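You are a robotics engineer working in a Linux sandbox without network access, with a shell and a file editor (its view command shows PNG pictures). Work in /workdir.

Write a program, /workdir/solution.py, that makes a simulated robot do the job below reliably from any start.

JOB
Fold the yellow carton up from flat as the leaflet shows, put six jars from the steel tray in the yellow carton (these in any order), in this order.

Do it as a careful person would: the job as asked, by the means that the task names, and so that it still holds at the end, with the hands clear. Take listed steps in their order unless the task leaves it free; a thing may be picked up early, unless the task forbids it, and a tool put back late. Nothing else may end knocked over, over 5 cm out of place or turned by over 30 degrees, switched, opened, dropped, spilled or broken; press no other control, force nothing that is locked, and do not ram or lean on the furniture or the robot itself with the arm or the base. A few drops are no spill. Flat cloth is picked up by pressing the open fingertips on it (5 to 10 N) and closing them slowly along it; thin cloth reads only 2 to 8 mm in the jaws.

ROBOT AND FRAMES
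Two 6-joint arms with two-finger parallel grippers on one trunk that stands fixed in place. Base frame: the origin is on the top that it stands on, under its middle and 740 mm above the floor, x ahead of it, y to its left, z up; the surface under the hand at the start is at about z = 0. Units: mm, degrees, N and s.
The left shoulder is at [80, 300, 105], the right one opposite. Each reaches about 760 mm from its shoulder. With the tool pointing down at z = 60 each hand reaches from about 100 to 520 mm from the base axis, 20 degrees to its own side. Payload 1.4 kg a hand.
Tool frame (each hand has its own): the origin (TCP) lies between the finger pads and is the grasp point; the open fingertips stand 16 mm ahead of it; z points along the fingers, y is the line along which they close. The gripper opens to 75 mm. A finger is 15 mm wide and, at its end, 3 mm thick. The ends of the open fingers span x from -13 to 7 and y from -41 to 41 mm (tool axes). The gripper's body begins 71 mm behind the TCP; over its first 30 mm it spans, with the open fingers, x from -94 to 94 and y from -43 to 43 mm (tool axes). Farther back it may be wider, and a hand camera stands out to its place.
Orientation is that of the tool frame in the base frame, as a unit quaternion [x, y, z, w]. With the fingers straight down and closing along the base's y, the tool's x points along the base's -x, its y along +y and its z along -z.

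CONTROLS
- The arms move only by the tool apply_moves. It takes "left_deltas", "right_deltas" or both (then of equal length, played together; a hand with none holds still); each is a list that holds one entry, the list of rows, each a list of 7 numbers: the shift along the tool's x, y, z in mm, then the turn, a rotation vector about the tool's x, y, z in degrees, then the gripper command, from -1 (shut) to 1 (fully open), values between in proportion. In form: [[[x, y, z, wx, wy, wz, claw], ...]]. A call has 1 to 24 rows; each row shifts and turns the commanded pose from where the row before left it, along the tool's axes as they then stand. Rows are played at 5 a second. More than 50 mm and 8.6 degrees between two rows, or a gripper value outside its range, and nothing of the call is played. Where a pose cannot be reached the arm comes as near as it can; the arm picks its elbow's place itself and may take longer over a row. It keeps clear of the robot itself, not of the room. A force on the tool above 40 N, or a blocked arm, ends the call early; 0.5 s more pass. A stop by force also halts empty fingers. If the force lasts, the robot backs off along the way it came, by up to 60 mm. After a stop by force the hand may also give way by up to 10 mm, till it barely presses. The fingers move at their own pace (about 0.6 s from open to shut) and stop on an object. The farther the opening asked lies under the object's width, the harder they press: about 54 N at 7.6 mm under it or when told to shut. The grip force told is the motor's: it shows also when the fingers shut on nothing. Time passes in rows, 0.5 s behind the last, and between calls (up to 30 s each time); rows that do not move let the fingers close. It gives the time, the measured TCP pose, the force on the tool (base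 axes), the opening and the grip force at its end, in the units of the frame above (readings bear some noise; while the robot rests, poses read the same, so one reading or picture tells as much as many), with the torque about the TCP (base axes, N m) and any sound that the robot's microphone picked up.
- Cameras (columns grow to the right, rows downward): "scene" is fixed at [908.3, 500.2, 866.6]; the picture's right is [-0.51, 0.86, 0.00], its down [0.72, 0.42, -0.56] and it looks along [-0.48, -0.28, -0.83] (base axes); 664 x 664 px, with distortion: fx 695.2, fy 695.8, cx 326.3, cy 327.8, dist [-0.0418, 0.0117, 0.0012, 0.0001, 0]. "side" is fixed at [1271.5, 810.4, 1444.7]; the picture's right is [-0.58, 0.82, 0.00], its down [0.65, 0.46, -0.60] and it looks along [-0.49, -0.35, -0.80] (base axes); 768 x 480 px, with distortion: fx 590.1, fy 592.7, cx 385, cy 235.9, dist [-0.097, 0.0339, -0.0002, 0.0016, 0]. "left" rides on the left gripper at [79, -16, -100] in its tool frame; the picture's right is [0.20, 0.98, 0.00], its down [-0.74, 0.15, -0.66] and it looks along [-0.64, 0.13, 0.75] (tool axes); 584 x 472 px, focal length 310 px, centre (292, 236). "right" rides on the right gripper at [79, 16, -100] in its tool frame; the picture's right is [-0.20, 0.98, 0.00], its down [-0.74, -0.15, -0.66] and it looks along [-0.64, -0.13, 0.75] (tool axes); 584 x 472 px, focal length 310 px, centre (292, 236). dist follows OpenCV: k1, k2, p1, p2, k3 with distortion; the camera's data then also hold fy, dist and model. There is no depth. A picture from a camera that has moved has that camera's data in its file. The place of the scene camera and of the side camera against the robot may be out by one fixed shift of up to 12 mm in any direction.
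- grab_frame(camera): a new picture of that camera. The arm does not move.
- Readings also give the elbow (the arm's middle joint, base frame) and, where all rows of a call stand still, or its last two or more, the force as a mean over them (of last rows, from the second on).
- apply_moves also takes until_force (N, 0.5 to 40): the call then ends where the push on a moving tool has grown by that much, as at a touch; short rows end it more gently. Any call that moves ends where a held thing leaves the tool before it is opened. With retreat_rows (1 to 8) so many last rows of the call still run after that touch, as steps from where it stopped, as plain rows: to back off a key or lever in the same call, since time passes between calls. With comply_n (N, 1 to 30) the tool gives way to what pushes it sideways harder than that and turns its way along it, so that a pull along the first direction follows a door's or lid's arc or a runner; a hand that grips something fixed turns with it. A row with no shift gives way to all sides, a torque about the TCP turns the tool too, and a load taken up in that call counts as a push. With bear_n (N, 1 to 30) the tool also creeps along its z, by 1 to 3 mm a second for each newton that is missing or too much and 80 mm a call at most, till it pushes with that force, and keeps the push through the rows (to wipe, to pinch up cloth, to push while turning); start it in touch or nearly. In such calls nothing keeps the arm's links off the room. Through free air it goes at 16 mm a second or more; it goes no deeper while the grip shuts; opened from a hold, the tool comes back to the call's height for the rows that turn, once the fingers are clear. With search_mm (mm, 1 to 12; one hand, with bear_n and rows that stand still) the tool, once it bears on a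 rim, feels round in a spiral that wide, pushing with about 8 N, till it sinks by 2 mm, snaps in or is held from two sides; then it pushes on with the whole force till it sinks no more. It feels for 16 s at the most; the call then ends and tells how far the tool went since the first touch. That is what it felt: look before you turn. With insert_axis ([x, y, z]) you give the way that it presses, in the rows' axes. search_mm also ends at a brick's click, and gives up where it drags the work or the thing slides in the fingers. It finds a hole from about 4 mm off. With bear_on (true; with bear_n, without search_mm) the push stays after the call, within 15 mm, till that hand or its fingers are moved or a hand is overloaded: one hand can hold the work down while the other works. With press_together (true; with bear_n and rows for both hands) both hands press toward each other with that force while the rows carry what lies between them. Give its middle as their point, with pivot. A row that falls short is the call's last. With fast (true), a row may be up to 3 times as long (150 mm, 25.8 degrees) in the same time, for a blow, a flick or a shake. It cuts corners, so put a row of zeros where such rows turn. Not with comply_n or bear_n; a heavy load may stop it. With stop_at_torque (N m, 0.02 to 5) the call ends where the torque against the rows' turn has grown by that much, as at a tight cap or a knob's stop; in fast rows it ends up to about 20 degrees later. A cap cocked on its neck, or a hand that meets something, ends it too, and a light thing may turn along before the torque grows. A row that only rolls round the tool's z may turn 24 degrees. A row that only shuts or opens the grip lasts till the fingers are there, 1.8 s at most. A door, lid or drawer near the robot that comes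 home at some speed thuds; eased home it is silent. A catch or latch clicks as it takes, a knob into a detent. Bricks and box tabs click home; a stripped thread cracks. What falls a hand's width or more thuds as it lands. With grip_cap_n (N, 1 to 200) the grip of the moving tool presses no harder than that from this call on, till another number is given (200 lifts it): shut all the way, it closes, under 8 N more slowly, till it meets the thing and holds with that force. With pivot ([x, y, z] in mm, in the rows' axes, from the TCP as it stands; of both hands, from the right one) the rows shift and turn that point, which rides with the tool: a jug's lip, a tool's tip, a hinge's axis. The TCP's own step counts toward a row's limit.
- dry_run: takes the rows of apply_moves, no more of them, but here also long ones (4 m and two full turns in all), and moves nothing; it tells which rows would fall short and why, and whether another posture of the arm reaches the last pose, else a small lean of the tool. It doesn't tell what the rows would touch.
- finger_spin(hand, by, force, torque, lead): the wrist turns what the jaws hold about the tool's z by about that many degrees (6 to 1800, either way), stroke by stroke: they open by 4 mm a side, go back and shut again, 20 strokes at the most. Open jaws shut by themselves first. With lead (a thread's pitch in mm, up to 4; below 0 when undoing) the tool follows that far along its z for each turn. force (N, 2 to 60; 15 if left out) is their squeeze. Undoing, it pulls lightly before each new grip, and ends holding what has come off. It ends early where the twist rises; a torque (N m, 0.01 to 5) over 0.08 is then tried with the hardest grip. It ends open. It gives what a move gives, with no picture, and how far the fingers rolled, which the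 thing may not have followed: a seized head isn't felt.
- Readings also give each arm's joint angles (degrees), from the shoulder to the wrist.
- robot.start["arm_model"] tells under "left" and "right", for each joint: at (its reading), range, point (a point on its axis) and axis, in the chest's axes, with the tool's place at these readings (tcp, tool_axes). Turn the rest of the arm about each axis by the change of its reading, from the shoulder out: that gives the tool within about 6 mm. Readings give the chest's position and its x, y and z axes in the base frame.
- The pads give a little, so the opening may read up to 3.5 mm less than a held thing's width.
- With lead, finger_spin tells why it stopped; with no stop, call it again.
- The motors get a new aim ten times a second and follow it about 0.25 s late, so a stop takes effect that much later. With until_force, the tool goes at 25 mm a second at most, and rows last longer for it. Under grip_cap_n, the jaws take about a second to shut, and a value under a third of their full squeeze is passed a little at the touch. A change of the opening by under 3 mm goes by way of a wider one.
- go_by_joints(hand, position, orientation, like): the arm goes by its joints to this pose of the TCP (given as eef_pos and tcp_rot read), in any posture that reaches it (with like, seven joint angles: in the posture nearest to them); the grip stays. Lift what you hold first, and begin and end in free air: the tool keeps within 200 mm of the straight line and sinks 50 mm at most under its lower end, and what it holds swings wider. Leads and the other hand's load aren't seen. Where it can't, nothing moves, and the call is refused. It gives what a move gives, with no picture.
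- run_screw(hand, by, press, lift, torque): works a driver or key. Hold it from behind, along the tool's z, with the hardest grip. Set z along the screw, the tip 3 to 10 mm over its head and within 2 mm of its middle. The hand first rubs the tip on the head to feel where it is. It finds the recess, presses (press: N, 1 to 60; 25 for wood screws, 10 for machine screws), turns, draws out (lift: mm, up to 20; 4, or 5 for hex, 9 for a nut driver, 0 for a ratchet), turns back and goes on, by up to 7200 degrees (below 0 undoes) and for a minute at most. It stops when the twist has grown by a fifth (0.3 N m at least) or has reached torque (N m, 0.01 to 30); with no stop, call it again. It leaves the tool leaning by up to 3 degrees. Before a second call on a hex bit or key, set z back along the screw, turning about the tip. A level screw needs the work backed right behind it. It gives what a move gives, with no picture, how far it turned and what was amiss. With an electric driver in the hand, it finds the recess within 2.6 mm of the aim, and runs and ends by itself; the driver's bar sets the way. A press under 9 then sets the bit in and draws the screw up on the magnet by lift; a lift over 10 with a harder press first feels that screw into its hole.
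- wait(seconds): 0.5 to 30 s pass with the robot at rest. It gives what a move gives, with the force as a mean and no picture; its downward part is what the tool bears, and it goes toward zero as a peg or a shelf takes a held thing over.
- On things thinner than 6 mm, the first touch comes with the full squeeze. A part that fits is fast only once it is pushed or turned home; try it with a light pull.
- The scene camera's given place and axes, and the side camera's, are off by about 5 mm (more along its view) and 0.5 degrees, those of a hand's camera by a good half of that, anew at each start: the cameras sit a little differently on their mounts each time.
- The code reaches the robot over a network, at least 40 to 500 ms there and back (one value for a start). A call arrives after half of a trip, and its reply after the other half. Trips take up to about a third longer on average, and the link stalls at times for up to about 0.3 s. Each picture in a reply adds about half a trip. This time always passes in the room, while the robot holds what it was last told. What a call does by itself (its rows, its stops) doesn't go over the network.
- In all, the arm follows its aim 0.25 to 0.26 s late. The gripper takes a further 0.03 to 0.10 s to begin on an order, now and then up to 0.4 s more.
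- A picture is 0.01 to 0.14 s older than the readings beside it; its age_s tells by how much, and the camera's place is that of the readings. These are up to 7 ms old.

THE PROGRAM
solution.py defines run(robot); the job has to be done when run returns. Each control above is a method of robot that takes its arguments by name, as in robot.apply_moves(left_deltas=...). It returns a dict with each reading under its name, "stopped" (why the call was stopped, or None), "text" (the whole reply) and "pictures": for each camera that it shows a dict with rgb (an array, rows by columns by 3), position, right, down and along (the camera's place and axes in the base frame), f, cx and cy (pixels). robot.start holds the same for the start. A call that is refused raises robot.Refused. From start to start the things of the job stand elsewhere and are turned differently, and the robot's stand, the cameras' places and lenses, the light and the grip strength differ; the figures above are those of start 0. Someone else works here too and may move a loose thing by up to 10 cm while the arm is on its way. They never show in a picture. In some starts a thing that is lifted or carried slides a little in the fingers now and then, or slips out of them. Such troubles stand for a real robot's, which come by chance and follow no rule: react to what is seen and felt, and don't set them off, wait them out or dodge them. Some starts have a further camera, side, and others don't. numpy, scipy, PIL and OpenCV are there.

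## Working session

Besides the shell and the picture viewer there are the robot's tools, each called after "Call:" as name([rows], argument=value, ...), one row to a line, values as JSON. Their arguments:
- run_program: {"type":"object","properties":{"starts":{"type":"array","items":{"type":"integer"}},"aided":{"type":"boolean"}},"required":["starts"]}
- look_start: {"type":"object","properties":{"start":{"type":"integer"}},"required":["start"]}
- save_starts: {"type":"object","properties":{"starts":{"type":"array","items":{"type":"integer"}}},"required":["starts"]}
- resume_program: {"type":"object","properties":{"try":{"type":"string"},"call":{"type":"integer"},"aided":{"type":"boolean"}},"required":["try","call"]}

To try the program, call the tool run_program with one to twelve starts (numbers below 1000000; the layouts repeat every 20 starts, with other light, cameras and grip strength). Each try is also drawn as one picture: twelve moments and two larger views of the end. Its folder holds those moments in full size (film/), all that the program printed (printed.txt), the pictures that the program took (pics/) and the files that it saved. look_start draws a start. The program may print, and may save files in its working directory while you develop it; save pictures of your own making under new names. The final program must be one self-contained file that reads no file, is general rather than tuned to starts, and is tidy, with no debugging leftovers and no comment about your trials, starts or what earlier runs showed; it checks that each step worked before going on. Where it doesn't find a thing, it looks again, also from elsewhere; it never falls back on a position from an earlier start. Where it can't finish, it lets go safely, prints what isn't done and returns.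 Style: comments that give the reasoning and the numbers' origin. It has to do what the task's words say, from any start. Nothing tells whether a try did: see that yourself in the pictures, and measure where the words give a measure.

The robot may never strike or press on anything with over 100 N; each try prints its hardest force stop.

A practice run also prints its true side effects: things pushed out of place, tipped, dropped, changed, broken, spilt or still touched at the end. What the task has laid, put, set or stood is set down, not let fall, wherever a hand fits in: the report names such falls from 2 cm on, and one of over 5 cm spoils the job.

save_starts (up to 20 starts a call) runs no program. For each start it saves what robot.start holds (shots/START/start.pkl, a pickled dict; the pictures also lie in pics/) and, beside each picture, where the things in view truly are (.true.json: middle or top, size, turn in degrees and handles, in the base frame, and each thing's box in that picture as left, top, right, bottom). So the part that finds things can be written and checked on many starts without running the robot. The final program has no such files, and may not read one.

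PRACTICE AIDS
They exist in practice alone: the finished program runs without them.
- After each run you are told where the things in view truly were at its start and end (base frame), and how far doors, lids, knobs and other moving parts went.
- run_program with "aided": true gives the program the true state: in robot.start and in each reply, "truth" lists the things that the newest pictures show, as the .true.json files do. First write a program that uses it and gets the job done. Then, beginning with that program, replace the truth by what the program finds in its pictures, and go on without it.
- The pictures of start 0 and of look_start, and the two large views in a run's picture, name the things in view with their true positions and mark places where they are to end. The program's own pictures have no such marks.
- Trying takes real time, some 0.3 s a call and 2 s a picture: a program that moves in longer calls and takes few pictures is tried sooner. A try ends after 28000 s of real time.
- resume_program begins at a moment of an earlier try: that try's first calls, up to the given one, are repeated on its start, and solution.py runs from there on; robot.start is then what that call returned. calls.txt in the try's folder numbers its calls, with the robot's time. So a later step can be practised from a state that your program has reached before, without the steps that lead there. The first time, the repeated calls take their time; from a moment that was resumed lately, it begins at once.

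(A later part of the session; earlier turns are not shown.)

```bash
cd /workdir && cat src/g_fold.py
```

```text
# ---------------------------------------------------------------- moves on the card
# All in the carton's frame. A style is (place along the crease, sign, pitch), as in Hinge.grip.
# A crease gives like a spring up to its greatest bend so far and keeps about 0.6 of what goes beyond 17 degrees.

RUN_UP = 12  # a pushing fingertip is set down this far short of the edge
SLOPE = 38  # the fingers' slope when they take a flat flap; the wrist allows little less
WALL_DEPTH, WALL_BEND = 24, 146  # bent further, the hand meets the floor
EAR_BEND = 160
END_LENGTH = OUTER + TOP + INNER
END_DEPTH, END_BEND = 68, 97  # the pinch spans the two upper creases, so that only the lowest gives; more wedges the walls apart
INNER_DEPTH, ROLL = 27, 152
INNER_GRIP = INNER - INNER_DEPTH
WALL_STYLES = list(itertools.product((-90, -45, 0, 45, 90), SIDES, range(-30, 31, 10)))
END_STYLES = list(itertools.product((0,), SIDES, range(-30, 31, 10)))
EAR_STYLES = list(itertools.product(SIDES, (-15, 0, 15)))


def catch_ways(hinge, length, depth, start, place, sign, pitch):
    """Takes a flap, folded by start, that overhangs the table: in from outside with one finger beneath it,
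    then up and shut together, so that its edge stays where it first lay on that finger."""
    slope = max(SLOPE, start + 8)
    out, up = hinge.flap(slope)
    held = hinge.grip(slope, length - depth, place, sign, pitch)

    def lifted(deg, spare=0):
        edge = hinge.point + place * hinge.along + length * hinge.flap(deg)[0]
        gap = min(75, CARD + depth * sin(slope - deg) / cos(slope - deg) + spare)
        return at_tip(edge - depth * out - up * CARD / 2, held.R, gap, -sign)

    beyond, above = hinge.flap(start)
    under = lifted(start, 26).but(-9 * above)
    shut = [lifted(deg) for deg in np.linspace(start, slope - 8, 4)]
    return [under.but(beyond * (depth * cos(slope - start) + 12)), under, shut[0]] + shut + [held] * 2


def bend_ways(flap, start, end, radius, place, sign, pitch, step=8):
    """Swings a pinched panel. flap(deg) gives its crease and that crease's fold when the panel slopes by deg."""
    return [hinge.grip(fold, radius, place, sign, pitch).but(2 * Z) for hinge, fold in map(flap, span(start, end, step))]


def plain(hinge):
    return lambda deg: (hinge, deg)


def ear_job(hinge, start, end, step):
    """Swings an ear, pinched from above 55 mm from its crease and about 20 mm deep."""
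    def job(sign, pitch):
        ways = []
        for deg in np.r_[start, span(start, end, step)]:
            out, up = hinge.flap(deg)
            R = tool(out * sin(pitch) - hinge.along * cos(pitch), sign * up)
            ways.append(at_tip(hinge.point + 55 * out + 26 * hinge.along, R, 0))
        return ways
    return job


def end_hinge(hinge, outer, top):
    """The inner wall's crease, for these folds of the two creases below it."""
    return hinge.next(outer, OUTER).next(top, TOP)


def end_flap(carton, side):
    """How an end bends when its inner wall is turned. The loose carton takes up no sideways force,
    so all three creases carry the same moment. Each gives like a spring up to its former greatest
    bend; then the inner crease, the shortest, yields most."""
    hinge = carton.hinge(("outer", side))
    rest = np.array([carton.folds[crease] for crease in end_creases(side)])
    worked = np.clip(np.maximum(rest, 0) / 0.6 + 13, rest + 1, np.maximum(92, rest + 1))
    folds = np.array([2 * rest - worked, worked, worked + [0, 30, 70]])

    def flap(deg):
        outer, top = (np.interp(deg, folds.sum(1), folds[:, k]) for k in (0, 1))
        return end_hinge(hinge, outer, top), deg - outer - top
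    return flap


def press_way(hinge, sign, pitch, roll, lean, gap, finger, down, inward, slide):
    """One fingertip (1: the one toward the carton's middle) bears on the inner wall, which is turned
    by roll against the upright outer wall."""
    top = np.clip(roll - 35, 0, 90)
    inner = end_hinge(hinge, 90, top)
    out, up = inner.flap(roll - top)
    R = hinge.grip(lean, 0, 0, sign, pitch).R
    tip = inner.point + (INNER_GRIP + slide) * out - up * CARD / 2
    return at_tip(tip, R, gap, finger * sign, -down * Z - inward * hinge.out)


# The hand cannot follow the inner wall down into the carton, so it goes on by pressing. The upper finger
# presses the wall level, pulling inward so that the crease at the top yields first. The fingers meet on
# it and the inner one takes over; the other opens out past the outer wall. The inner finger then sweeps
# the wall down and in, till the fingers stand astride both walls.
# Rows: steps to it, share of the pitch, then the arguments of press_way from roll on.
PRESS = np.array([
    (0, 1, 62, ROLL, 3, -1, 0, 0, 0), (2, 1, 64, 142, 18, -1, 4, 1.5, 0), (4, 0.6, 72, 115, 36, -1, 8, 2, 0),
    (4, 0.3, 100, 108, 36, -1, 10, 2, 0), (4, 0.3, 100, 82, 36, -1, 9, 1.5, 0), (3, 0.3, 98, 82, 0, -1, 8, 1, 0),
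    (6, 0.3, 96, 128, 0, 1, 6, 1, 0), (6, 0.3, 96, 128, 72, 1, 6, 1, 0), (4, 0.3, 108, 94, 72, 1, 7, 1, 0),
    (4, 0.3, 128, 90, 38, 1, 8, 1, 2), (3, 0.3, 150, 90, 28, 1, 8, 0, 10), (3, 0.3, 158, 90, 28, 1, 7, 0, 19),
    (3, 0.3, 180, 90, 8, 1, 1, 0, 19)])


def roll_ways(carton, side, sign, pitch):
    """The waypoints that roll an end's inner wall over: those with it pinched, and those that press it."""
    hinge, flap = carton.hinge(("outer", side)), end_flap(carton, side)
    rest = min(ROLL, sum(carton.folds[crease] for crease in end_creases(side)))
    start = max(68, rest)  # the wrist may not reach a flatter pose; the closing fingers right the flap
    inner, fold = flap(rest)
    edge = inner.point + INNER * inner.flap(fold)[0]
    pinched = [at_tip(edge - INNER_DEPTH * hinge.flap(start)[0], hinge.grip(start, 0, 0, sign, pitch).R, 0)]
    pinched += bend_ways(flap, start - 8, ROLL, INNER_GRIP, 0, sign, pitch)
    rows = np.vstack([np.linspace(a[1:], b[1:], int(b[0]) + 1)[1:] for a, b in zip(PRESS, PRESS[1:])])
    pressed = [press_way(hinge, sign, pitch * share, *key) for share, *key in rows]
    for way, gap in zip(pressed[1:], rows[:, 3]):
        way.gap = gap  # the fingers answer a row sooner than the arm
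    return pinched, pressed


def seat_way(carton, side, sign, pitch):
    """Fingers astride an end's two walls, their tips just over the floor."""
    return press_way(carton.hinge(("outer", side)), sign, pitch * PRESS[-1, 1], *PRESS[-1, 2:]).but(gap=0)


# ---------------------------------------------------------------- handling the carton

def strain(joints):
    """A cost for working near the joints' limits."""
    return np.where(joints < 1, np.inf, np.maximum(0, 9 - joints) ** 2 * 8)


class Work:
    """What the steps share. A rating gives, for places of the carton, a cost and the best style for a step."""

    def __init__(self, arm, eyes):
        self.arm, self.eyes = arm, eyes

    @property
    def carton(self):
        return self.eyes.carton

    def table(self):
        """For planning the carton's way, the tray and the jars on it count as one block."""
        table, tray = self.eyes.table(False), Block(self.eyes.tray, TRAY, 0, JAR_TOP)
        return Table(table.edge, [tray] + [b for b in table.blocks if tray.distance(np.r_[b.place[:2], 0]) > -20])

    def play(self, ways, **options):
        return self.arm.play(self.carton.ways(ways), **options)

    def holds(self):
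        return self.arm.gap > 0.9  # pinched card reads about 2 mm, empty jaws 0

    def until(self, done, step, tries, failure):
        """Repeats a step till it is seen to have worked."""
        for _ in range(tries):
            if done():
                return
            try:
                step()
            except Trouble as trouble:
                failure = f"{failure.split(' (')[0]} ({trouble})"
                self.arm.withdraw()
                self.eyes.look(self.carton)
        if not done():
            raise Trouble(failure)

    def approach(self, way, back=45):
        """Over the walls to a spot behind the waypoint, a last look, then straight in."""
        arm = self.arm
        way, = self.carton.ways([way])
        behind = way.but(back=back)
        above = arm.eased(behind.but(max(0, 62 - lowest(behind)) * Z))
        behind = arm.eased(behind)
        arm.play(arm.route(above, max(75, self.carton.rim()[:, 2].max() + 20)))
        self.eyes.confirm()
        return arm.glide(above, behind) * bool(above.p[2] > behind.p[2] + 5) + arm.glide(behind, way, 18) * bool(back)

    def let_go(self, gap=30, back=45):
        arm = self.arm
        here = arm.aim.but(gap=gap)
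        arm.play([here, here] + arm.glide(here, arm.eased(here.but(back=back))), insist=True)

    def shove(self, start, inward, end, pose, down, drag, check):
        """Sets the shut fingertips down short of start and pushes on to end. pose(tip) gives the waypoint."""
        arm, heading = self.arm, unit(end - start)
        before = pose(start - RUN_UP * inward)
        above = arm.eased(before.but(40 * Z))
        arm.play(arm.route(above, 130))
        check()
        press = drag * heading - down * Z
        tips = np.linspace(start, end, int(norm(end - start) / 10) + 2) - 3 * inward
        ways = [pose(tip).but(force=press) for tip in tips]
        arm.play(arm.glide(above, before, 12) + [before.but(force=-down * Z)] + arm.line(before, ways[0], 6) + ways[1:])
        short = np.clip((ways[-1].p - arm.now.p) @ heading, 0, 25)  # friction holds the soft arm back
        if short > 4:
            arm.play(arm.line(ways[-1], pose(tips[-1] + short * heading).but(force=press), 6))
        here = arm.now.but(gap=0)
        arm.play([here.but(-3 * heading), here.but(8 * Z - 6 * heading), arm.eased(here.but(45 * Z - 6 * heading))])

    def push(self, rate):
        """One straight push on the flat blank's edge, toward a place that rates well."""
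        arm, carton, table = self.arm, self.carton, self.table()
        goals = PLACES.reshape(-1, 3)
        goals = goals[abs(wrap(goals[:, 2] - carton.place[2])) < 75]
        costs = rate(goals)[0] + 4 * abs(wrap(goals[:, 2] - carton.place[2]))  # great turns are hard to foresee
        goals, costs = goals[np.isfinite(costs)], costs[np.isfinite(costs)]
        if not len(goals):
            raise Trouble("there is no room to bring a wall to the table's edge")
        edge, rim = HALF_V + WALL, carton.rim()
        spots = [([u, -v * edge, 0], v * Y) for v in SIDES for u in (-110, -70, -35, 0, 35, 70, 110)]
        spots += [([u * 180, -v * (edge - 6), 0], v * Y) for u in SIDES for v in SIDES]
        spots += [([u * (HALF_U + END_LENGTH), v, 0], -u * X) for u in SIDES for v in (-75, 0, 75)]

        def stances(tips, inward):
            """Of the ways in which the hand can stand, the one that goes farthest; and its room at each tip."""
            options = []
            for lean, roll in itertools.product((0.3, 0.55), (90, -90, 0, 180)):
                R = tool(-Z - lean * inward, rot(Z, roll) @ inward)
                p, axes = tips - TIP * R[:, 2], np.tile(R, (len(tips), 1, 1))
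                options.append((R, np.minimum(3 * ease(arm, p, axes)[1], table.hand_room(p, axes))))
                if options[-1][1].min() > 12:
                    break
            return max(options, key=lambda option: (np.append(option[1] < 6, True).argmax(), option[1].min()))

        def blocked(track, tips, inward):
            room = table.room(rim, track)
            tips = np.vstack([tips[0] - RUN_UP * inward, tips[1:]])
            return ((room < min(4, room[0] - 3)) | (stances(tips, inward)[1] < 6) | (table.clearance(tips) < 6) |
                    (tips[:, 1] > table.edge - 15) | (track[:, 1] > max(table.edge - 50, track[0, 1])))

        start, inward, end, place = plan_shove(
            carton.place, spots, 135, blocked, lambda track: (costs + 8 * apart(track[:, None], goals, 170)).min(1))
        R = stances(np.linspace(start - RUN_UP * inward, end, 8), inward)[0]
        # The tip bears lightly on the table, so that it cannot ride up on the card.
        self.shove(start, inward, end, lambda tip: at_tip(tip, R, 0), 2, 2.5, self.eyes.confirm)
        self.eyes.look(carton.moved(place))

    def carry(self, rate):
        """Slides the carton, held by a standing wall, along the first leg of the way to a place that rates well."""
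        arm, carton = self.arm, self.carton
        grips = [carton.hinge(("wall", side)).grip(carton.folds["wall", side], WALL - 26, 0, sign, 0)
                 for side in SIDES if carton.folds["wall", side] > 50 for sign in SIDES]
        grip, places = plan_carry(arm, self.table(), carton, grips, lambda places: rate(places)[0])[0]
        places = np.vstack([carton.place, places[1:-1], places[-1]])
        places[:, 2] = np.degrees(np.unwrap(np.radians(places[:, 2])))
        places[1:-1] = (places[:-2] + places[1:-1] + places[2:]) / 3
        arm.play(self.approach(grip.but(gap=44), 35) + carton.ways([grip] * 3))
        if self.holds():
            ways = [carton.moved(place).ways([grip.but(3 * Z)])[0] for place in places]
            arm.play(ways)
            here = arm.now
            carton = carton.moved(places[np.argmin([norm(w.p - here.p) + norm(rotvec(w.R.T @ here.R)) for w in ways])])
        self.let_go()
        self.eyes.look(carton)

    def bring(self, rate):
        """Moves the carton till it lies where the next step can be done; gives that step's style."""
        for attempt in range(7):
            cost, style = rate(self.carton.place[None])
            if cost[0] < 350 + 150 * attempt:
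                return style[0]
            standing = any(self.carton.folds["wall", side] > 50 for side in SIDES)
            (self.carry if standing else self.push)(rate)
        raise Trouble("the carton could not be brought into place")


class Folder(Work):
    """The leaflet's steps."""

    def __init__(self, arm, eyes):
        super().__init__(arm, eyes)
        self.locked = set()

    def fold(self):
        def each(things, done, step, failure):
            left = list(things)
            while left:
                thing = left.pop(self.handiest(left))
                self.until(lambda: done(thing), lambda: step(thing), 5, failure)

        def over(deg):
            return lambda crease: self.carton.folds[crease] > deg

        walls, ears, ends = ([crease for crease in CREASES if crease[0] == name] for name in ("wall", "ear", "outer"))
        each(walls, over(68), self.raise_wall, "a long wall is not up")
        each(ears, over(62), self.fold_ear, "an ear is not folded in")
        each(ends, over(38), self.lift_end, "an outer end wall is not up")
        each([("inner", side) for side in SIDES], self.locked.__contains__, self.lock_end, "an end is not locked")

    def handiest(self, creases):
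        """Which of these creases to work next: one that is in reach, else the one that faces the table's edge."""
        def effort(crease):
            cost = self.rating(crease)(self.carton.place[None])[0][0]
            return min(cost, 600) - 100 * (rot(Z, self.carton.place[2]) @ self.carton.hinge(
                ("outer", crease[1]) if crease[0] == "inner" else crease).out)[1]
        return np.argmin([effort(crease) for crease in creases])

    def rating(self, crease):
        return {"wall": self.wall_rating, "ear": self.ear_rating, "outer": self.lift_rating,
                "inner": self.lock_rating}[crease[0]](crease)

    def edge_rating(self, crease, length, depth, bend, styles, overhang, slack, swept):
        """For taking a flap where it overhangs the table's edge; a finger cannot get under it on the table."""
        arm, table, hinge = self.arm, self.table(), self.carton.hinge(crease)
        start = max(0, self.carton.folds[crease])

        def job(*style):
            return (catch_ways(hinge, length, depth, start, *style)[:2] +
                    bend_ways(plain(hinge), start, bend, length - depth, *style, 37))

        def rate(places):
            cost, chosen = np.full(len(places), np.inf), np.zeros(len(places), int)
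            facing = (rot(Z, places[:, 2]) @ hinge.out)[:, 1]
            for place in sorted({style[0] for style in styles}):
                tip = placed([hinge.point + place * hinge.along + length * hinge.out], places)[:, 0]
                over = tip[:, 1] - table.edge - 12 * np.sqrt(1 - np.minimum(facing ** 2, 1)) - overhang * facing
                near = np.flatnonzero((facing > 0.5) & (over > -6) & (over < slack))
                room = table.room(swept, places[near])
                near, room = near[room > 0], room[room > 0]
                some = np.flatnonzero(np.array(styles)[:, 0] == place)
                best, joints = best_style(arm, table, job, [styles[i] for i in some], places[near])
                price = (strain(joints) + np.maximum(0, 20 - room) ** 2 + abs(np.array(styles)[some[best]]) @ [0.5, 0, 4] +
                         (over[near] - 8) ** 2 * np.where(over[near] < 8, 1, (20 / slack) ** 2))
                better = price < cost[near]
                cost[near[better]], chosen[near[better]] = price[better], some[best[better]]
            return cost, chosen
        return rate

    def bend(self, crease, styles, length, depth, bend, hold, rest):
        """Takes a flap at the table's edge, bends it past where it is to stay, and leads it back.
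        Gives the fold that it should be left with."""
        style = styles[self.bring(self.rating(crease))]
        arm, hinge, start = self.arm, self.carton.hinge(crease), max(0, self.carton.folds[crease])
        ways = catch_ways(hinge, length, depth, start, *style)
        arm.play(self.approach(ways[0], 0) + self.carton.ways(arm.line(ways[0], ways[1], 12) + ways[2:]))
        if not (self.holds() and self.play(bend_ways(plain(hinge), max(SLOPE, start + 8), bend, length - depth, *style))):
            return start
        arm.wait(hold)  # a crease that is held gives in further
        self.play(bend_ways(plain(hinge), bend, rest + 6, length - depth, *style))
        return rest

    # ------------------------------------------------------------ leaflet 2: the long walls

    def wall_rating(self, wall):
        swept = np.vstack([self.carton.moved(folds={wall: deg}).rim() for deg in (15, 90, WALL_BEND)])
        return self.edge_rating(wall, WALL, WALL_DEPTH, WALL_BEND, WALL_STYLES, 34, 60, np.unique(swept, axis=0))

    def raise_wall(self, wall):
        rest = self.bend(wall, WALL_STYLES, WALL, WALL_DEPTH, WALL_BEND, 6, 81)
        self.let_go()
        self.eyes.look(self.carton.moved(folds={wall: rest}), [wall])

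    # ------------------------------------------------------------ leaflet 3: the ears

    def ear_rating(self, ear):
        """A place is the better, the more of the other unfolded ears are in reach there too."""
        arm, carton, table = self.arm, self.carton, self.table()

        def rate(places):
            def reached(ear):
                job = ear_job(carton.hinge(ear), carton.folds[ear], EAR_BEND, 40)
                return best_style(arm, table, lambda *style: [job(*style)[0].but(back=20)] + job(*style), EAR_STYLES, places)
            chosen, joints = reached(ear)
            cost = strain(joints + 2)
            if len(places) > 1:
                for other in CREASES:
                    if other[0] == "ear" and other != ear and carton.folds[other] < 62:
                        cost += np.minimum(strain(reached(other)[1] + 2), 500)
            return cost, chosen
        return rate

    def fold_ear(self, ear):
        style = EAR_STYLES[self.bring(self.rating(ear))]
        arm, hinge, rest = self.arm, self.carton.hinge(ear), self.carton.folds[ear]
        ways = ear_job(hinge, rest, EAR_BEND, 8)(*style)
        arm.play(self.approach(ways[0].but(gap=44), 35) + self.carton.ways([ways[0]] * 3))
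        if self.holds() and self.play(ways[1:]):
            arm.wait(1)
            self.play(ear_job(hinge, EAR_BEND, 94, 8)(*style)[1:])
            rest = 82
        self.let_go(24)
        self.eyes.look(self.carton.moved(folds={ear: rest}), [ear])

    # ------------------------------------------------------------ leaflet 4: the outer end walls

    def lift_rating(self, outer):
        swept = np.vstack([self.carton.moved(folds={outer: deg}).rim() for deg in (15, 60)])
        return self.edge_rating(outer, END_LENGTH, END_DEPTH, END_BEND, END_STYLES, 80, 100, np.unique(swept, axis=0))

    def lift_end(self, outer):
        rest = self.bend(outer, END_STYLES, END_LENGTH, END_DEPTH, END_BEND, 4, 52)
        self.let_go(30, 85)
        self.eyes.look(self.carton.moved(folds={outer: rest}), end_creases(outer[1]))

    # ------------------------------------------------------------ leaflet 5: the inner walls

    def tucked(self, side):
        return sum(self.carton.folds[crease] for crease in end_creases(side)) > 225

    def lock_rating(self, inner):
        """The end must lie on the table, or the carton tips when it is pressed."""
        arm, carton, table, side = self.arm, self.carton, self.table(), inner[1]
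        tucked = self.tucked(side)

        def job(_, sign, pitch):
            if tucked:
                return [seat_way(carton, side, sign, pitch).but(back=back) for back in (0, 40)]
            pinched, pressed = roll_ways(carton, side, sign, pitch)
            return [pinched[0].but(back=25)] + pinched[::-4][::-1] + pressed[::-6][::-1]

        def rate(places):
            cost, chosen = np.full(len(places), np.inf), np.zeros(len(places), int)
            inside = table.edge - placed([[side * HALF_U, v, 0] for v in (-40, 40)], places)[..., 1].max(1)
            near = np.flatnonzero(inside > 0)
            chosen[near], joints = best_style(arm, table, job, END_STYLES, places[near])
            pitch = np.array(END_STYLES)[chosen[near], -1]
            cost[near] = strain(joints) + np.maximum(0, 20 - inside[near]) ** 2 + 6 * abs(pitch)
            return cost, chosen
        return rate

    def lock_end(self, inner):
        arm, side = self.arm, inner[1]
        _, *style = END_STYLES[self.bring(self.rating(inner))]
        seat, clicks, guess = seat_way(self.carton, side, *style), arm.clicks, self.carton
        if self.tucked(side):
            arm.play(self.approach(seat.but(gap=50), 55))
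        else:
            pinched, pressed = roll_ways(self.carton, side, *style)
            arm.play(self.approach(pinched[0].but(gap=44), 30) + self.carton.ways([pinched[0]] * 3))
            if not (self.holds() and self.play(pinched[1:])):
                self.let_go(44)
                return self.eyes.look(guess, end_creases(side))
            self.play(pressed, insist=True)
            guess = guess.moved(folds=zip(end_creases(side), END_STATES[6]))
        self.play([seat.but(force=-Z)] * 3, insist=True)
        if arm.gap > 5.5:  # both walls are in the jaws
            # Squeezed hard, the walls stand askew and the tabs miss their slots. Held lightly and pushed down, they drop in.
            self.play([seat] * 3, insist=True, grip_cap_n=9)
            for force in (6, 12, 18, 24):
                if arm.clicks == clicks:
                    self.play([seat.but(force=-force * Z)] * 2, insist=True)
            guess = guess.moved(folds=zip(end_creases(side), END_STATES[-1]))
        self.play([seat.but(gap=60)] * 2, insist=True, grip_cap_n=200)
        self.let_go(60, 60)
        self.eyes.look(guess, end_creases(side))
        if self.tucked(side) and arm.clicks > clicks:
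            self.locked.add(inner)
```

```bash
cd /workdir && cat src/a_kin.py src/b_arm.py src/c_box.py
```

```text
import itertools
import re

import cv2
import numpy as np
from scipy import ndimage, optimize, sparse
from scipy.sparse import csgraph
from scipy.spatial.transform import Rotation

X, Y, Z = np.eye(3)


class Trouble(Exception):
    """A step could not be done; the message says which."""


# ---------------------------------------------------------------- geometry

def sin(deg):
    return np.sin(np.radians(deg))


def cos(deg):
    return np.cos(np.radians(deg))


def angle(y, x):
    return np.degrees(np.arctan2(y, x))


def wrap(deg):
    return (deg + 180) % 360 - 180


def norm(v):
    return np.linalg.norm(v, axis=-1)


def unit(v):
    v = np.asarray(v, float)
    return v / norm(v)[..., None]


def rot(axis, deg):
    """Rotation matrices about one axis, for one angle or an array of them."""
    x, y, z = unit(axis)
    k = np.array([[0, -z, y], [z, 0, -x], [-y, x, 0]])
    a = np.radians(np.asarray(deg, float))[..., None, None]
    return np.eye(3) + np.sin(a) * k + (1 - np.cos(a)) * (k @ k)


def rotvec(R):
    return np.degrees(Rotation.from_matrix(R).as_rotvec())


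def from_rotvec(w):
    return Rotation.from_rotvec(np.radians(w)).as_matrix()


def tool(z, y):
    """The tool's axes for fingers that point along z and close along y."""
    z = unit(z)
    y = unit(y - z * np.dot(y, z))
    return np.column_stack([np.cross(y, z), y, z])


def span(a, b, step):
    """Even steps from a (left out) to b, none longer than step."""
    return np.linspace(a, b, max(1, int(np.ceil(abs(b - a) / step))) + 1)[1:]


# ---------------------------------------------------------------- kinematics
# Lengths and ranges of the left arm, as robot.start["arm_model"] gives them.
# Its third joint never moves and is left out here.

BASE = np.array([60., 300, 0])
UPPER_ARM, FOREARM, ELBOW_BEND = 264, np.hypot(245, 60), angle(60, 245)
WRIST_TO_TCP = np.array([44, 0, 166.3])
Q_MIN = np.array([-148, -88, ELBOW_BEND + 12, -88, 2, -118.])  # elbow kept off the stretched pose
Q_MAX = np.array([173, 118, 175, 88, 178, 118.])
DOWN = np.diag([-1., 1, -1])
TIP = 16  # the fingertips stand this far ahead of the TCP
STIFFNESS = np.array([80, 80, 80, 20, 10, 10.])  # N m/rad, from the arm's give under a known force


def chain(q):
    """TCP place and axes, and each joint's point and axis."""
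    r1 = rot(Z, -q[0])
    shoulder = BASE + r1 @ [20, 0, 105]
    elbow = shoulder + r1 @ rot(Y, q[1]) @ [0, 0, UPPER_ARM]
    fore = elbow + r1 @ rot(Y, q[1] + q[2] - 90) @ [245, 0, 60]
    r4 = r1 @ rot(Y, q[1] + q[2] + q[3] - 180)
    wrist = fore + r4 @ [0, 0, -74]
    r5 = r4 @ rot(X, q[4] - 90)
    R = r5 @ rot(Z, q[5]) @ DOWN
    points = np.array([BASE, shoulder, elbow, fore, wrist, wrist])
    axes = np.array([-Z, r1[:, 1], r1[:, 1], r1[:, 1], r4[:, 0], r5[:, 2]])
    return wrist + R @ WRIST_TO_TCP, R, points, axes


def forward(q):
    return chain(q)[:2]


def inverse(p, R):
    """Joint angles (elbow up) for one pose or arrays of poses; NaN out of reach."""
    x, y, z = np.moveaxis(p - R @ WRIST_TO_TCP - BASE, -1, 0)
    out = np.hypot(x, y)
    # The tool's axes as seen along and across the arm's own plane.
    along = (x * R[..., 0, 2] + y * R[..., 1, 2]) / out
    across = (x[..., None] * R[..., 1, :] - y[..., None] * R[..., 0, :]) / out[..., None]
    pitch = angle(along, R[..., 2, 2]) % 360
    r, h = out - 20 - 74 * sin(pitch), z - 105 - 74 * cos(pitch)
    c = (r * r + h * h - UPPER_ARM ** 2 - FOREARM ** 2) / (2 * UPPER_ARM * FOREARM)
    bend = np.degrees(np.arccos(np.where(abs(c) <= 1, c, np.nan)))
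    q2 = angle(r, h) - angle(FOREARM * sin(bend), UPPER_ARM + FOREARM * cos(bend))
    q3 = bend + ELBOW_BEND
    q5 = 90 + np.degrees(np.arcsin(np.clip(across[..., 2], -1, 1)))
    return np.stack([-angle(y, x), q2, q3, pitch - q2 - q3, q5, angle(-across[..., 0], across[..., 1])], -1)


def margin(q):
    """Degrees left to the nearest joint limit."""
    return np.nan_to_num(np.minimum(q - Q_MIN, Q_MAX - q).min(-1), nan=-99)


def give(q, force, at):
    """How far the soft joints must be led on for the arm to press with that force there."""
    _, _, points, axes = chain(q)
    return np.degrees((np.cross((at - points) / 1000, force) * axes).sum(1) / STIFFNESS)


# ---------------------------------------------------------------- the arm

class Way:
    """A waypoint: TCP place and axes, opening, and the force to press with at the fingertips."""

    def __init__(self, p, R, gap=None, force=None):
        self.p, self.R, self.gap, self.force = np.array(p, float), R, gap, force

    def but(self, shift=(0, 0, 0), back=0, gap=None, force=None):
        return Way(self.p + shift - back * self.R[:, 2], self.R, self.gap if gap is None else gap, force)


def at_tip(tip, R, gap, side=0, force=None):
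    """The waypoint that puts one fingertip (side: its sign on the tool's y; 0: their middle) there."""
    return Way(tip - R @ [0, side * gap / 2, TIP], R, gap, force)


class Arm:
    """The left arm, moved in true coordinates: its readings corrected by the joints' zero errors."""

    def __init__(self, robot):
        self.robot = robot
        self.zero, self.shift, self.clicks = np.zeros(6), np.zeros(3), 0
        self.read(robot.start)
        self.aim_q, self.aim_gap = self.q, 75

    def read(self, reply):
        self.reply = reply
        self.q = inverse(np.array(reply["left_eef_pos"], float), Rotation.from_quat(reply["left_tcp_rot"]).as_matrix())
        self.gap = reply["left_finger_gap"]
        self.force = np.array(reply["left_contact_force"], float)
        self.clicks += reply.get("text", "").count("click")

    def pose(self, q):
        p, R = forward(q + self.zero)
        return Way(p + self.shift, R)

    @property
    def now(self):
        return self.pose(self.q)

    @property
    def aim(self):
        return self.pose(self.aim_q)

    def joints(self, p, R):
        return inverse(p - self.shift, R) - self.zero

    def room(self, ways):
        return margin(self.joints(np.array([w.p for w in ways]), np.array([w.R for w in ways]))).min()

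    def eased(self, way):
        """The wrist cannot point down high up or far out: lean the fingers outward till it can.
        Failing that, the nearest pose that the joints allow."""
        out = unit((way.p - BASE) * [1, 1, 0])
        leans = rot(np.cross(out, Z), np.arange(0, 70, 2)) @ way.R
        for pull in (0, 25, 50, 100):
            q = self.joints(way.p - pull * out, leans)
            k = np.minimum(margin(q), 1.5).argmax()
            if margin(q[k]) > -30:
                break
        else:
            raise Trouble("a pose is out of the arm's reach")
        return self.pose(np.clip(q[k], Q_MIN + 1, Q_MAX - 1)).but(gap=way.gap)

    def play(self, ways, insist=False, **options):
        """Goes through the waypoints, joint by joint between them. False if the robot stopped early.
        With insist it goes on where it only stopped because card slid in the jaws."""
        rows, q0, gap = [], self.aim_q, self.aim_gap
        for index, way in enumerate(ways):
            q = self.joints(way.p, way.R)
            if margin(q) < -3:
                raise Trouble("a pose is out of the arm's reach")
            if way.force is not None:
                q = q + give(q + self.zero, way.force, way.p + TIP * way.R[:, 2] - self.shift)
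            q = np.clip(q, Q_MIN + 0.4, Q_MAX - 0.4)
            gap = gap if way.gap is None else float(np.clip(way.gap, 0, 75))
            for n in itertools.count(1):
                qs = np.linspace(q0, q, n + 1)
                poses = [forward(x) for x in qs]
                steps = [np.r_[Ra.T @ (pb - pa), rotvec(Ra.T @ Rb)] for (pa, Ra), (pb, Rb) in zip(poses, poses[1:])]
                if all(norm(s[:3]) < 45 and norm(s[3:]) < 8.55 for s in steps):  # a row's limits
                    break
            rows += [([*map(float, s), gap / 37.5 - 1], x, gap, index) for s, x in zip(steps, qs[1:])]
            q0 = q
        for i in range(0, len(rows), 24):
            part = rows[i:i + 24]
            _, self.aim_q, self.aim_gap, _ = part[-1]
            self.read(self.robot.apply_moves(left_deltas=[[row[0] for row in part]], **options))
            text = self.reply["text"]
            if self.reply["stopped"] or "out of reach" in text:
                row = re.search(r"in row (\d+)", text)
                _, _, self.aim_gap, index = part[min(int(row[1]), len(part)) - 1 if row else -1]
                self.aim_q = self.q  # the robot has dropped the rest of the command
                return insist and "left the tool" in text and self.play(ways[index:], True, **options)
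        return True

    def line(self, a, b, step=25, turn=8):
        """Waypoints along the straight line from a to b."""
        w = rotvec(a.R.T @ b.R)
        n = int(max(1, np.ceil(norm(b.p - a.p) / step), np.ceil(norm(w) / turn)))
        return [Way(a.p + (b.p - a.p) * k / n, a.R @ from_rotvec(w * k / n), b.gap, b.force) for k in range(1, n + 1)]

    def glide(self, a, b, step=25):
        """As line, for free air, where a waypoint may be eased."""
        return [way if self.room([way]) > 0 else self.eased(way) for way in self.line(a, b, step)]

    def route(self, goal, clear):
        """Waypoints to the goal, joint by joint, with the whole hand at least `clear` high on the way."""
        start = self.aim
        qs = np.linspace(self.aim_q, self.joints(goal.p, goal.R), 40)
        if np.isnan(qs).any():
            raise Trouble("a pose is out of the arm's reach")
        ways, last = [], start
        for q in qs[1:-1]:
            way = self.pose(q)
            free = min(norm((way.p - start.p)[:2]), norm((way.p - goal.p)[:2]))
            free += 0.5 * min(norm(rotvec(start.R.T @ way.R)), norm(rotvec(goal.R.T @ way.R)))
            low = min(lowest(start), lowest(goal))
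            way.p[2] += max(0, min(clear, low + 2 * free) - lowest(way))
            way.gap = goal.gap
            ways.append(self.eased(way))
        kept = []
        for way, ahead in zip(ways, ways[1:] + [goal]):
            if norm(ahead.p - last.p) > 44 or norm(rotvec(last.R.T @ ahead.R)) > 8.4:
                kept.append(way)
                last = way
        return kept + [goal]

    def withdraw(self):
        """Opens the fingers and draws them back and up, out of whatever they were at."""
        here = self.now.but(gap=min(75, self.gap + 30))
        back = self.eased(here.but(back=50 * (lowest(here) < 110)))
        up = self.eased(back.but(max(0, 110 - lowest(back)) * Z))
        self.play([here, here] + self.glide(here, back) + self.glide(back, up), insist=True, grip_cap_n=200)

    def wait(self, seconds):
        self.read(self.robot.wait(seconds=seconds))


# The corners of the open fingertips and of the gripper's body, in tool axes, as the task gives them.
HAND = np.array([[x, y, TIP] for x in (-13, 7) for y in (-41, 41)] +
                [[x, y, -71] for x in (-94, 94) for y in (-43, 43)], float)


def lowest(way):
    return way.p[2] + (HAND @ way.R[2]).min()


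# ---------------------------------------------------------------- the carton
# Its frame: origin under the floor's middle, u along the long side, v across, z up.
# The blank's measures (mm) are read off pictures of it lying flat.

CARD = 3
HALF_U, HALF_V = 130.5, 91.5  # the floor, to its creases
WALL, EAR_ROOT, EAR = 52.9, 127.3, 87.3  # a long wall's height and half length; an ear's length
OUTER, TOP, INNER = 53.5, 7, 50.6  # an end: outer wall, the strip on top, inner wall without its tabs
SIDES = (1, -1)
# Each panel's outline: along its crease, and away from it.
OUTLINES = {
    "wall": [(-EAR_ROOT, 0), (EAR_ROOT, 0), (EAR_ROOT, WALL), (-EAR_ROOT, WALL)],
    "ear": [(2.9, 0), (50.5, 0), (46.5, 63), (35.5, EAR), (2.9, EAR)],
    "outer": [(-92.7, 0), (92.7, 0), (92.7, OUTER), (-92.7, OUTER)],
    "top": [(-90, 0), (90, 0), (90, TOP), (-90, TOP)],
    "inner": [(-89, 0), (89, 0), (86.5, INNER), (-86.5, INNER)],
}
TAB = [(32, INNER), (65, INNER), (65, INNER + 3), (32, INNER + 3)]
CREASES = ([("wall", v) for v in SIDES] + [("ear", u, v) for u in SIDES for v in SIDES] +
           [(name, u) for u in SIDES for name in ("outer", "top", "inner")])


class Hinge:
    """A crease in the carton's frame: a point on it, its direction, and the way the unfolded flap
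    points (out) and folds to (up)."""

    def __init__(self, point, along, out, up):
        self.point, self.along, self.out, self.up = np.array(point, float), along, out, up

    def flap(self, deg):
        """The flap's direction and its inner face's normal when folded by deg."""
        return self.out * cos(deg) + self.up * sin(deg), self.up * cos(deg) - self.out * sin(deg)

    def next(self, deg, length):
        """The parallel crease at the far side of the flap."""
        out, up = self.flap(deg)
        return Hinge(self.point + length * out, self.along, out, up)

    def grip(self, deg, radius, place, sign, pitch, gap=0):
        """Fingers astride the flap, their tips `radius` from the crease and `place` along it.
        They may lean along the crease by pitch; sign tells which finger is inside."""
        out, up = self.flap(deg)
        R = tool(self.along * sin(pitch) - out * cos(pitch), sign * up)
        return at_tip(self.point + place * self.along + radius * out, R, gap)


class Carton:
    """Where the carton lies and how far each crease is folded."""

    def __init__(self, x, y, yaw, folds=None):
        self.place = np.array([x, y, yaw], float)
        self.folds = dict(folds or dict.fromkeys(CREASES, 0.))

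    def moved(self, place=None, folds=()):
        return Carton(*(self.place if place is None else place), {**self.folds, **dict(folds)})

    def world(self, points):
        return np.asarray(points, float) @ rot(Z, self.place[2]).T + [*self.place[:2], 0]

    def ways(self, ways):
        """Waypoints in the carton's frame, turned into the base frame."""
        R = rot(Z, self.place[2])
        return [Way(self.world(w.p), R @ w.R, w.gap, None if w.force is None else R @ w.force) for w in ways]

    def hinge(self, crease):
        name, side = crease[:2]
        if name == "wall":
            return Hinge([0, side * HALF_V, CARD / 2], X, side * Y, Z)
        if name == "ear":
            wall = ("wall", crease[2])
            hinge = self.hinge(wall)
            out, up = hinge.flap(self.folds[wall])
            return Hinge(hinge.point + side * EAR_ROOT * X, out, side * X, up)
        if name == "outer":
            return Hinge([side * HALF_U, 0, CARD / 2], Y, side * X, Z)
        below, length = (("outer", side), OUTER) if name == "top" else (("top", side), TOP)
        return self.hinge(below).next(self.folds[below], length)

    def panels(self):
        """Each panel's corners, in the middle of the card, and its inner face's normal."""
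        floor = [[u * HALF_U, v * HALF_V, CARD / 2] for u, v in ((1, 1), (-1, 1), (-1, -1), (1, -1))]
        panels = {("floor",): (np.array(floor), Z)}
        for crease in CREASES:
            hinge = self.hinge(crease)
            out, up = hinge.flap(self.folds[crease])
            panels[crease] = hinge.point + np.array(OUTLINES[crease[0]]) @ [hinge.along, out], up
            for v in SIDES * (crease[0] == "inner"):
                panels["tab", crease[1], v] = hinge.point + np.array(TAB) @ [v * hinge.along, out], up
        return panels

    def rim(self):
        """Points along the edges of the flaps, which hem in the floor, at most 45 mm apart."""
        points = np.vstack([np.linspace(a, b, int(norm(b - a) / 45) + 2)[1:]
                            for name, (corners, _) in self.panels().items() if name[0] not in ("floor", "top", "tab")
                            for a, b in zip(corners, np.roll(corners, 1, 0))])
        return points[np.sort(np.unique(np.round(points / [14, 14, 30]), axis=0, return_index=True)[1])]

    def walls(self):
        """The finished carton's four walls."""
        return ([Block([*self.world([0, v * HALF_V, 0])[:2], self.place[2]], (HALF_U, 0), 3, 57) for v in SIDES] +
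                [Block([*self.world([u * (HALF_U - 3), 0, 0])[:2], self.place[2]], (0, HALF_V), 6, 57) for u in SIDES])
```

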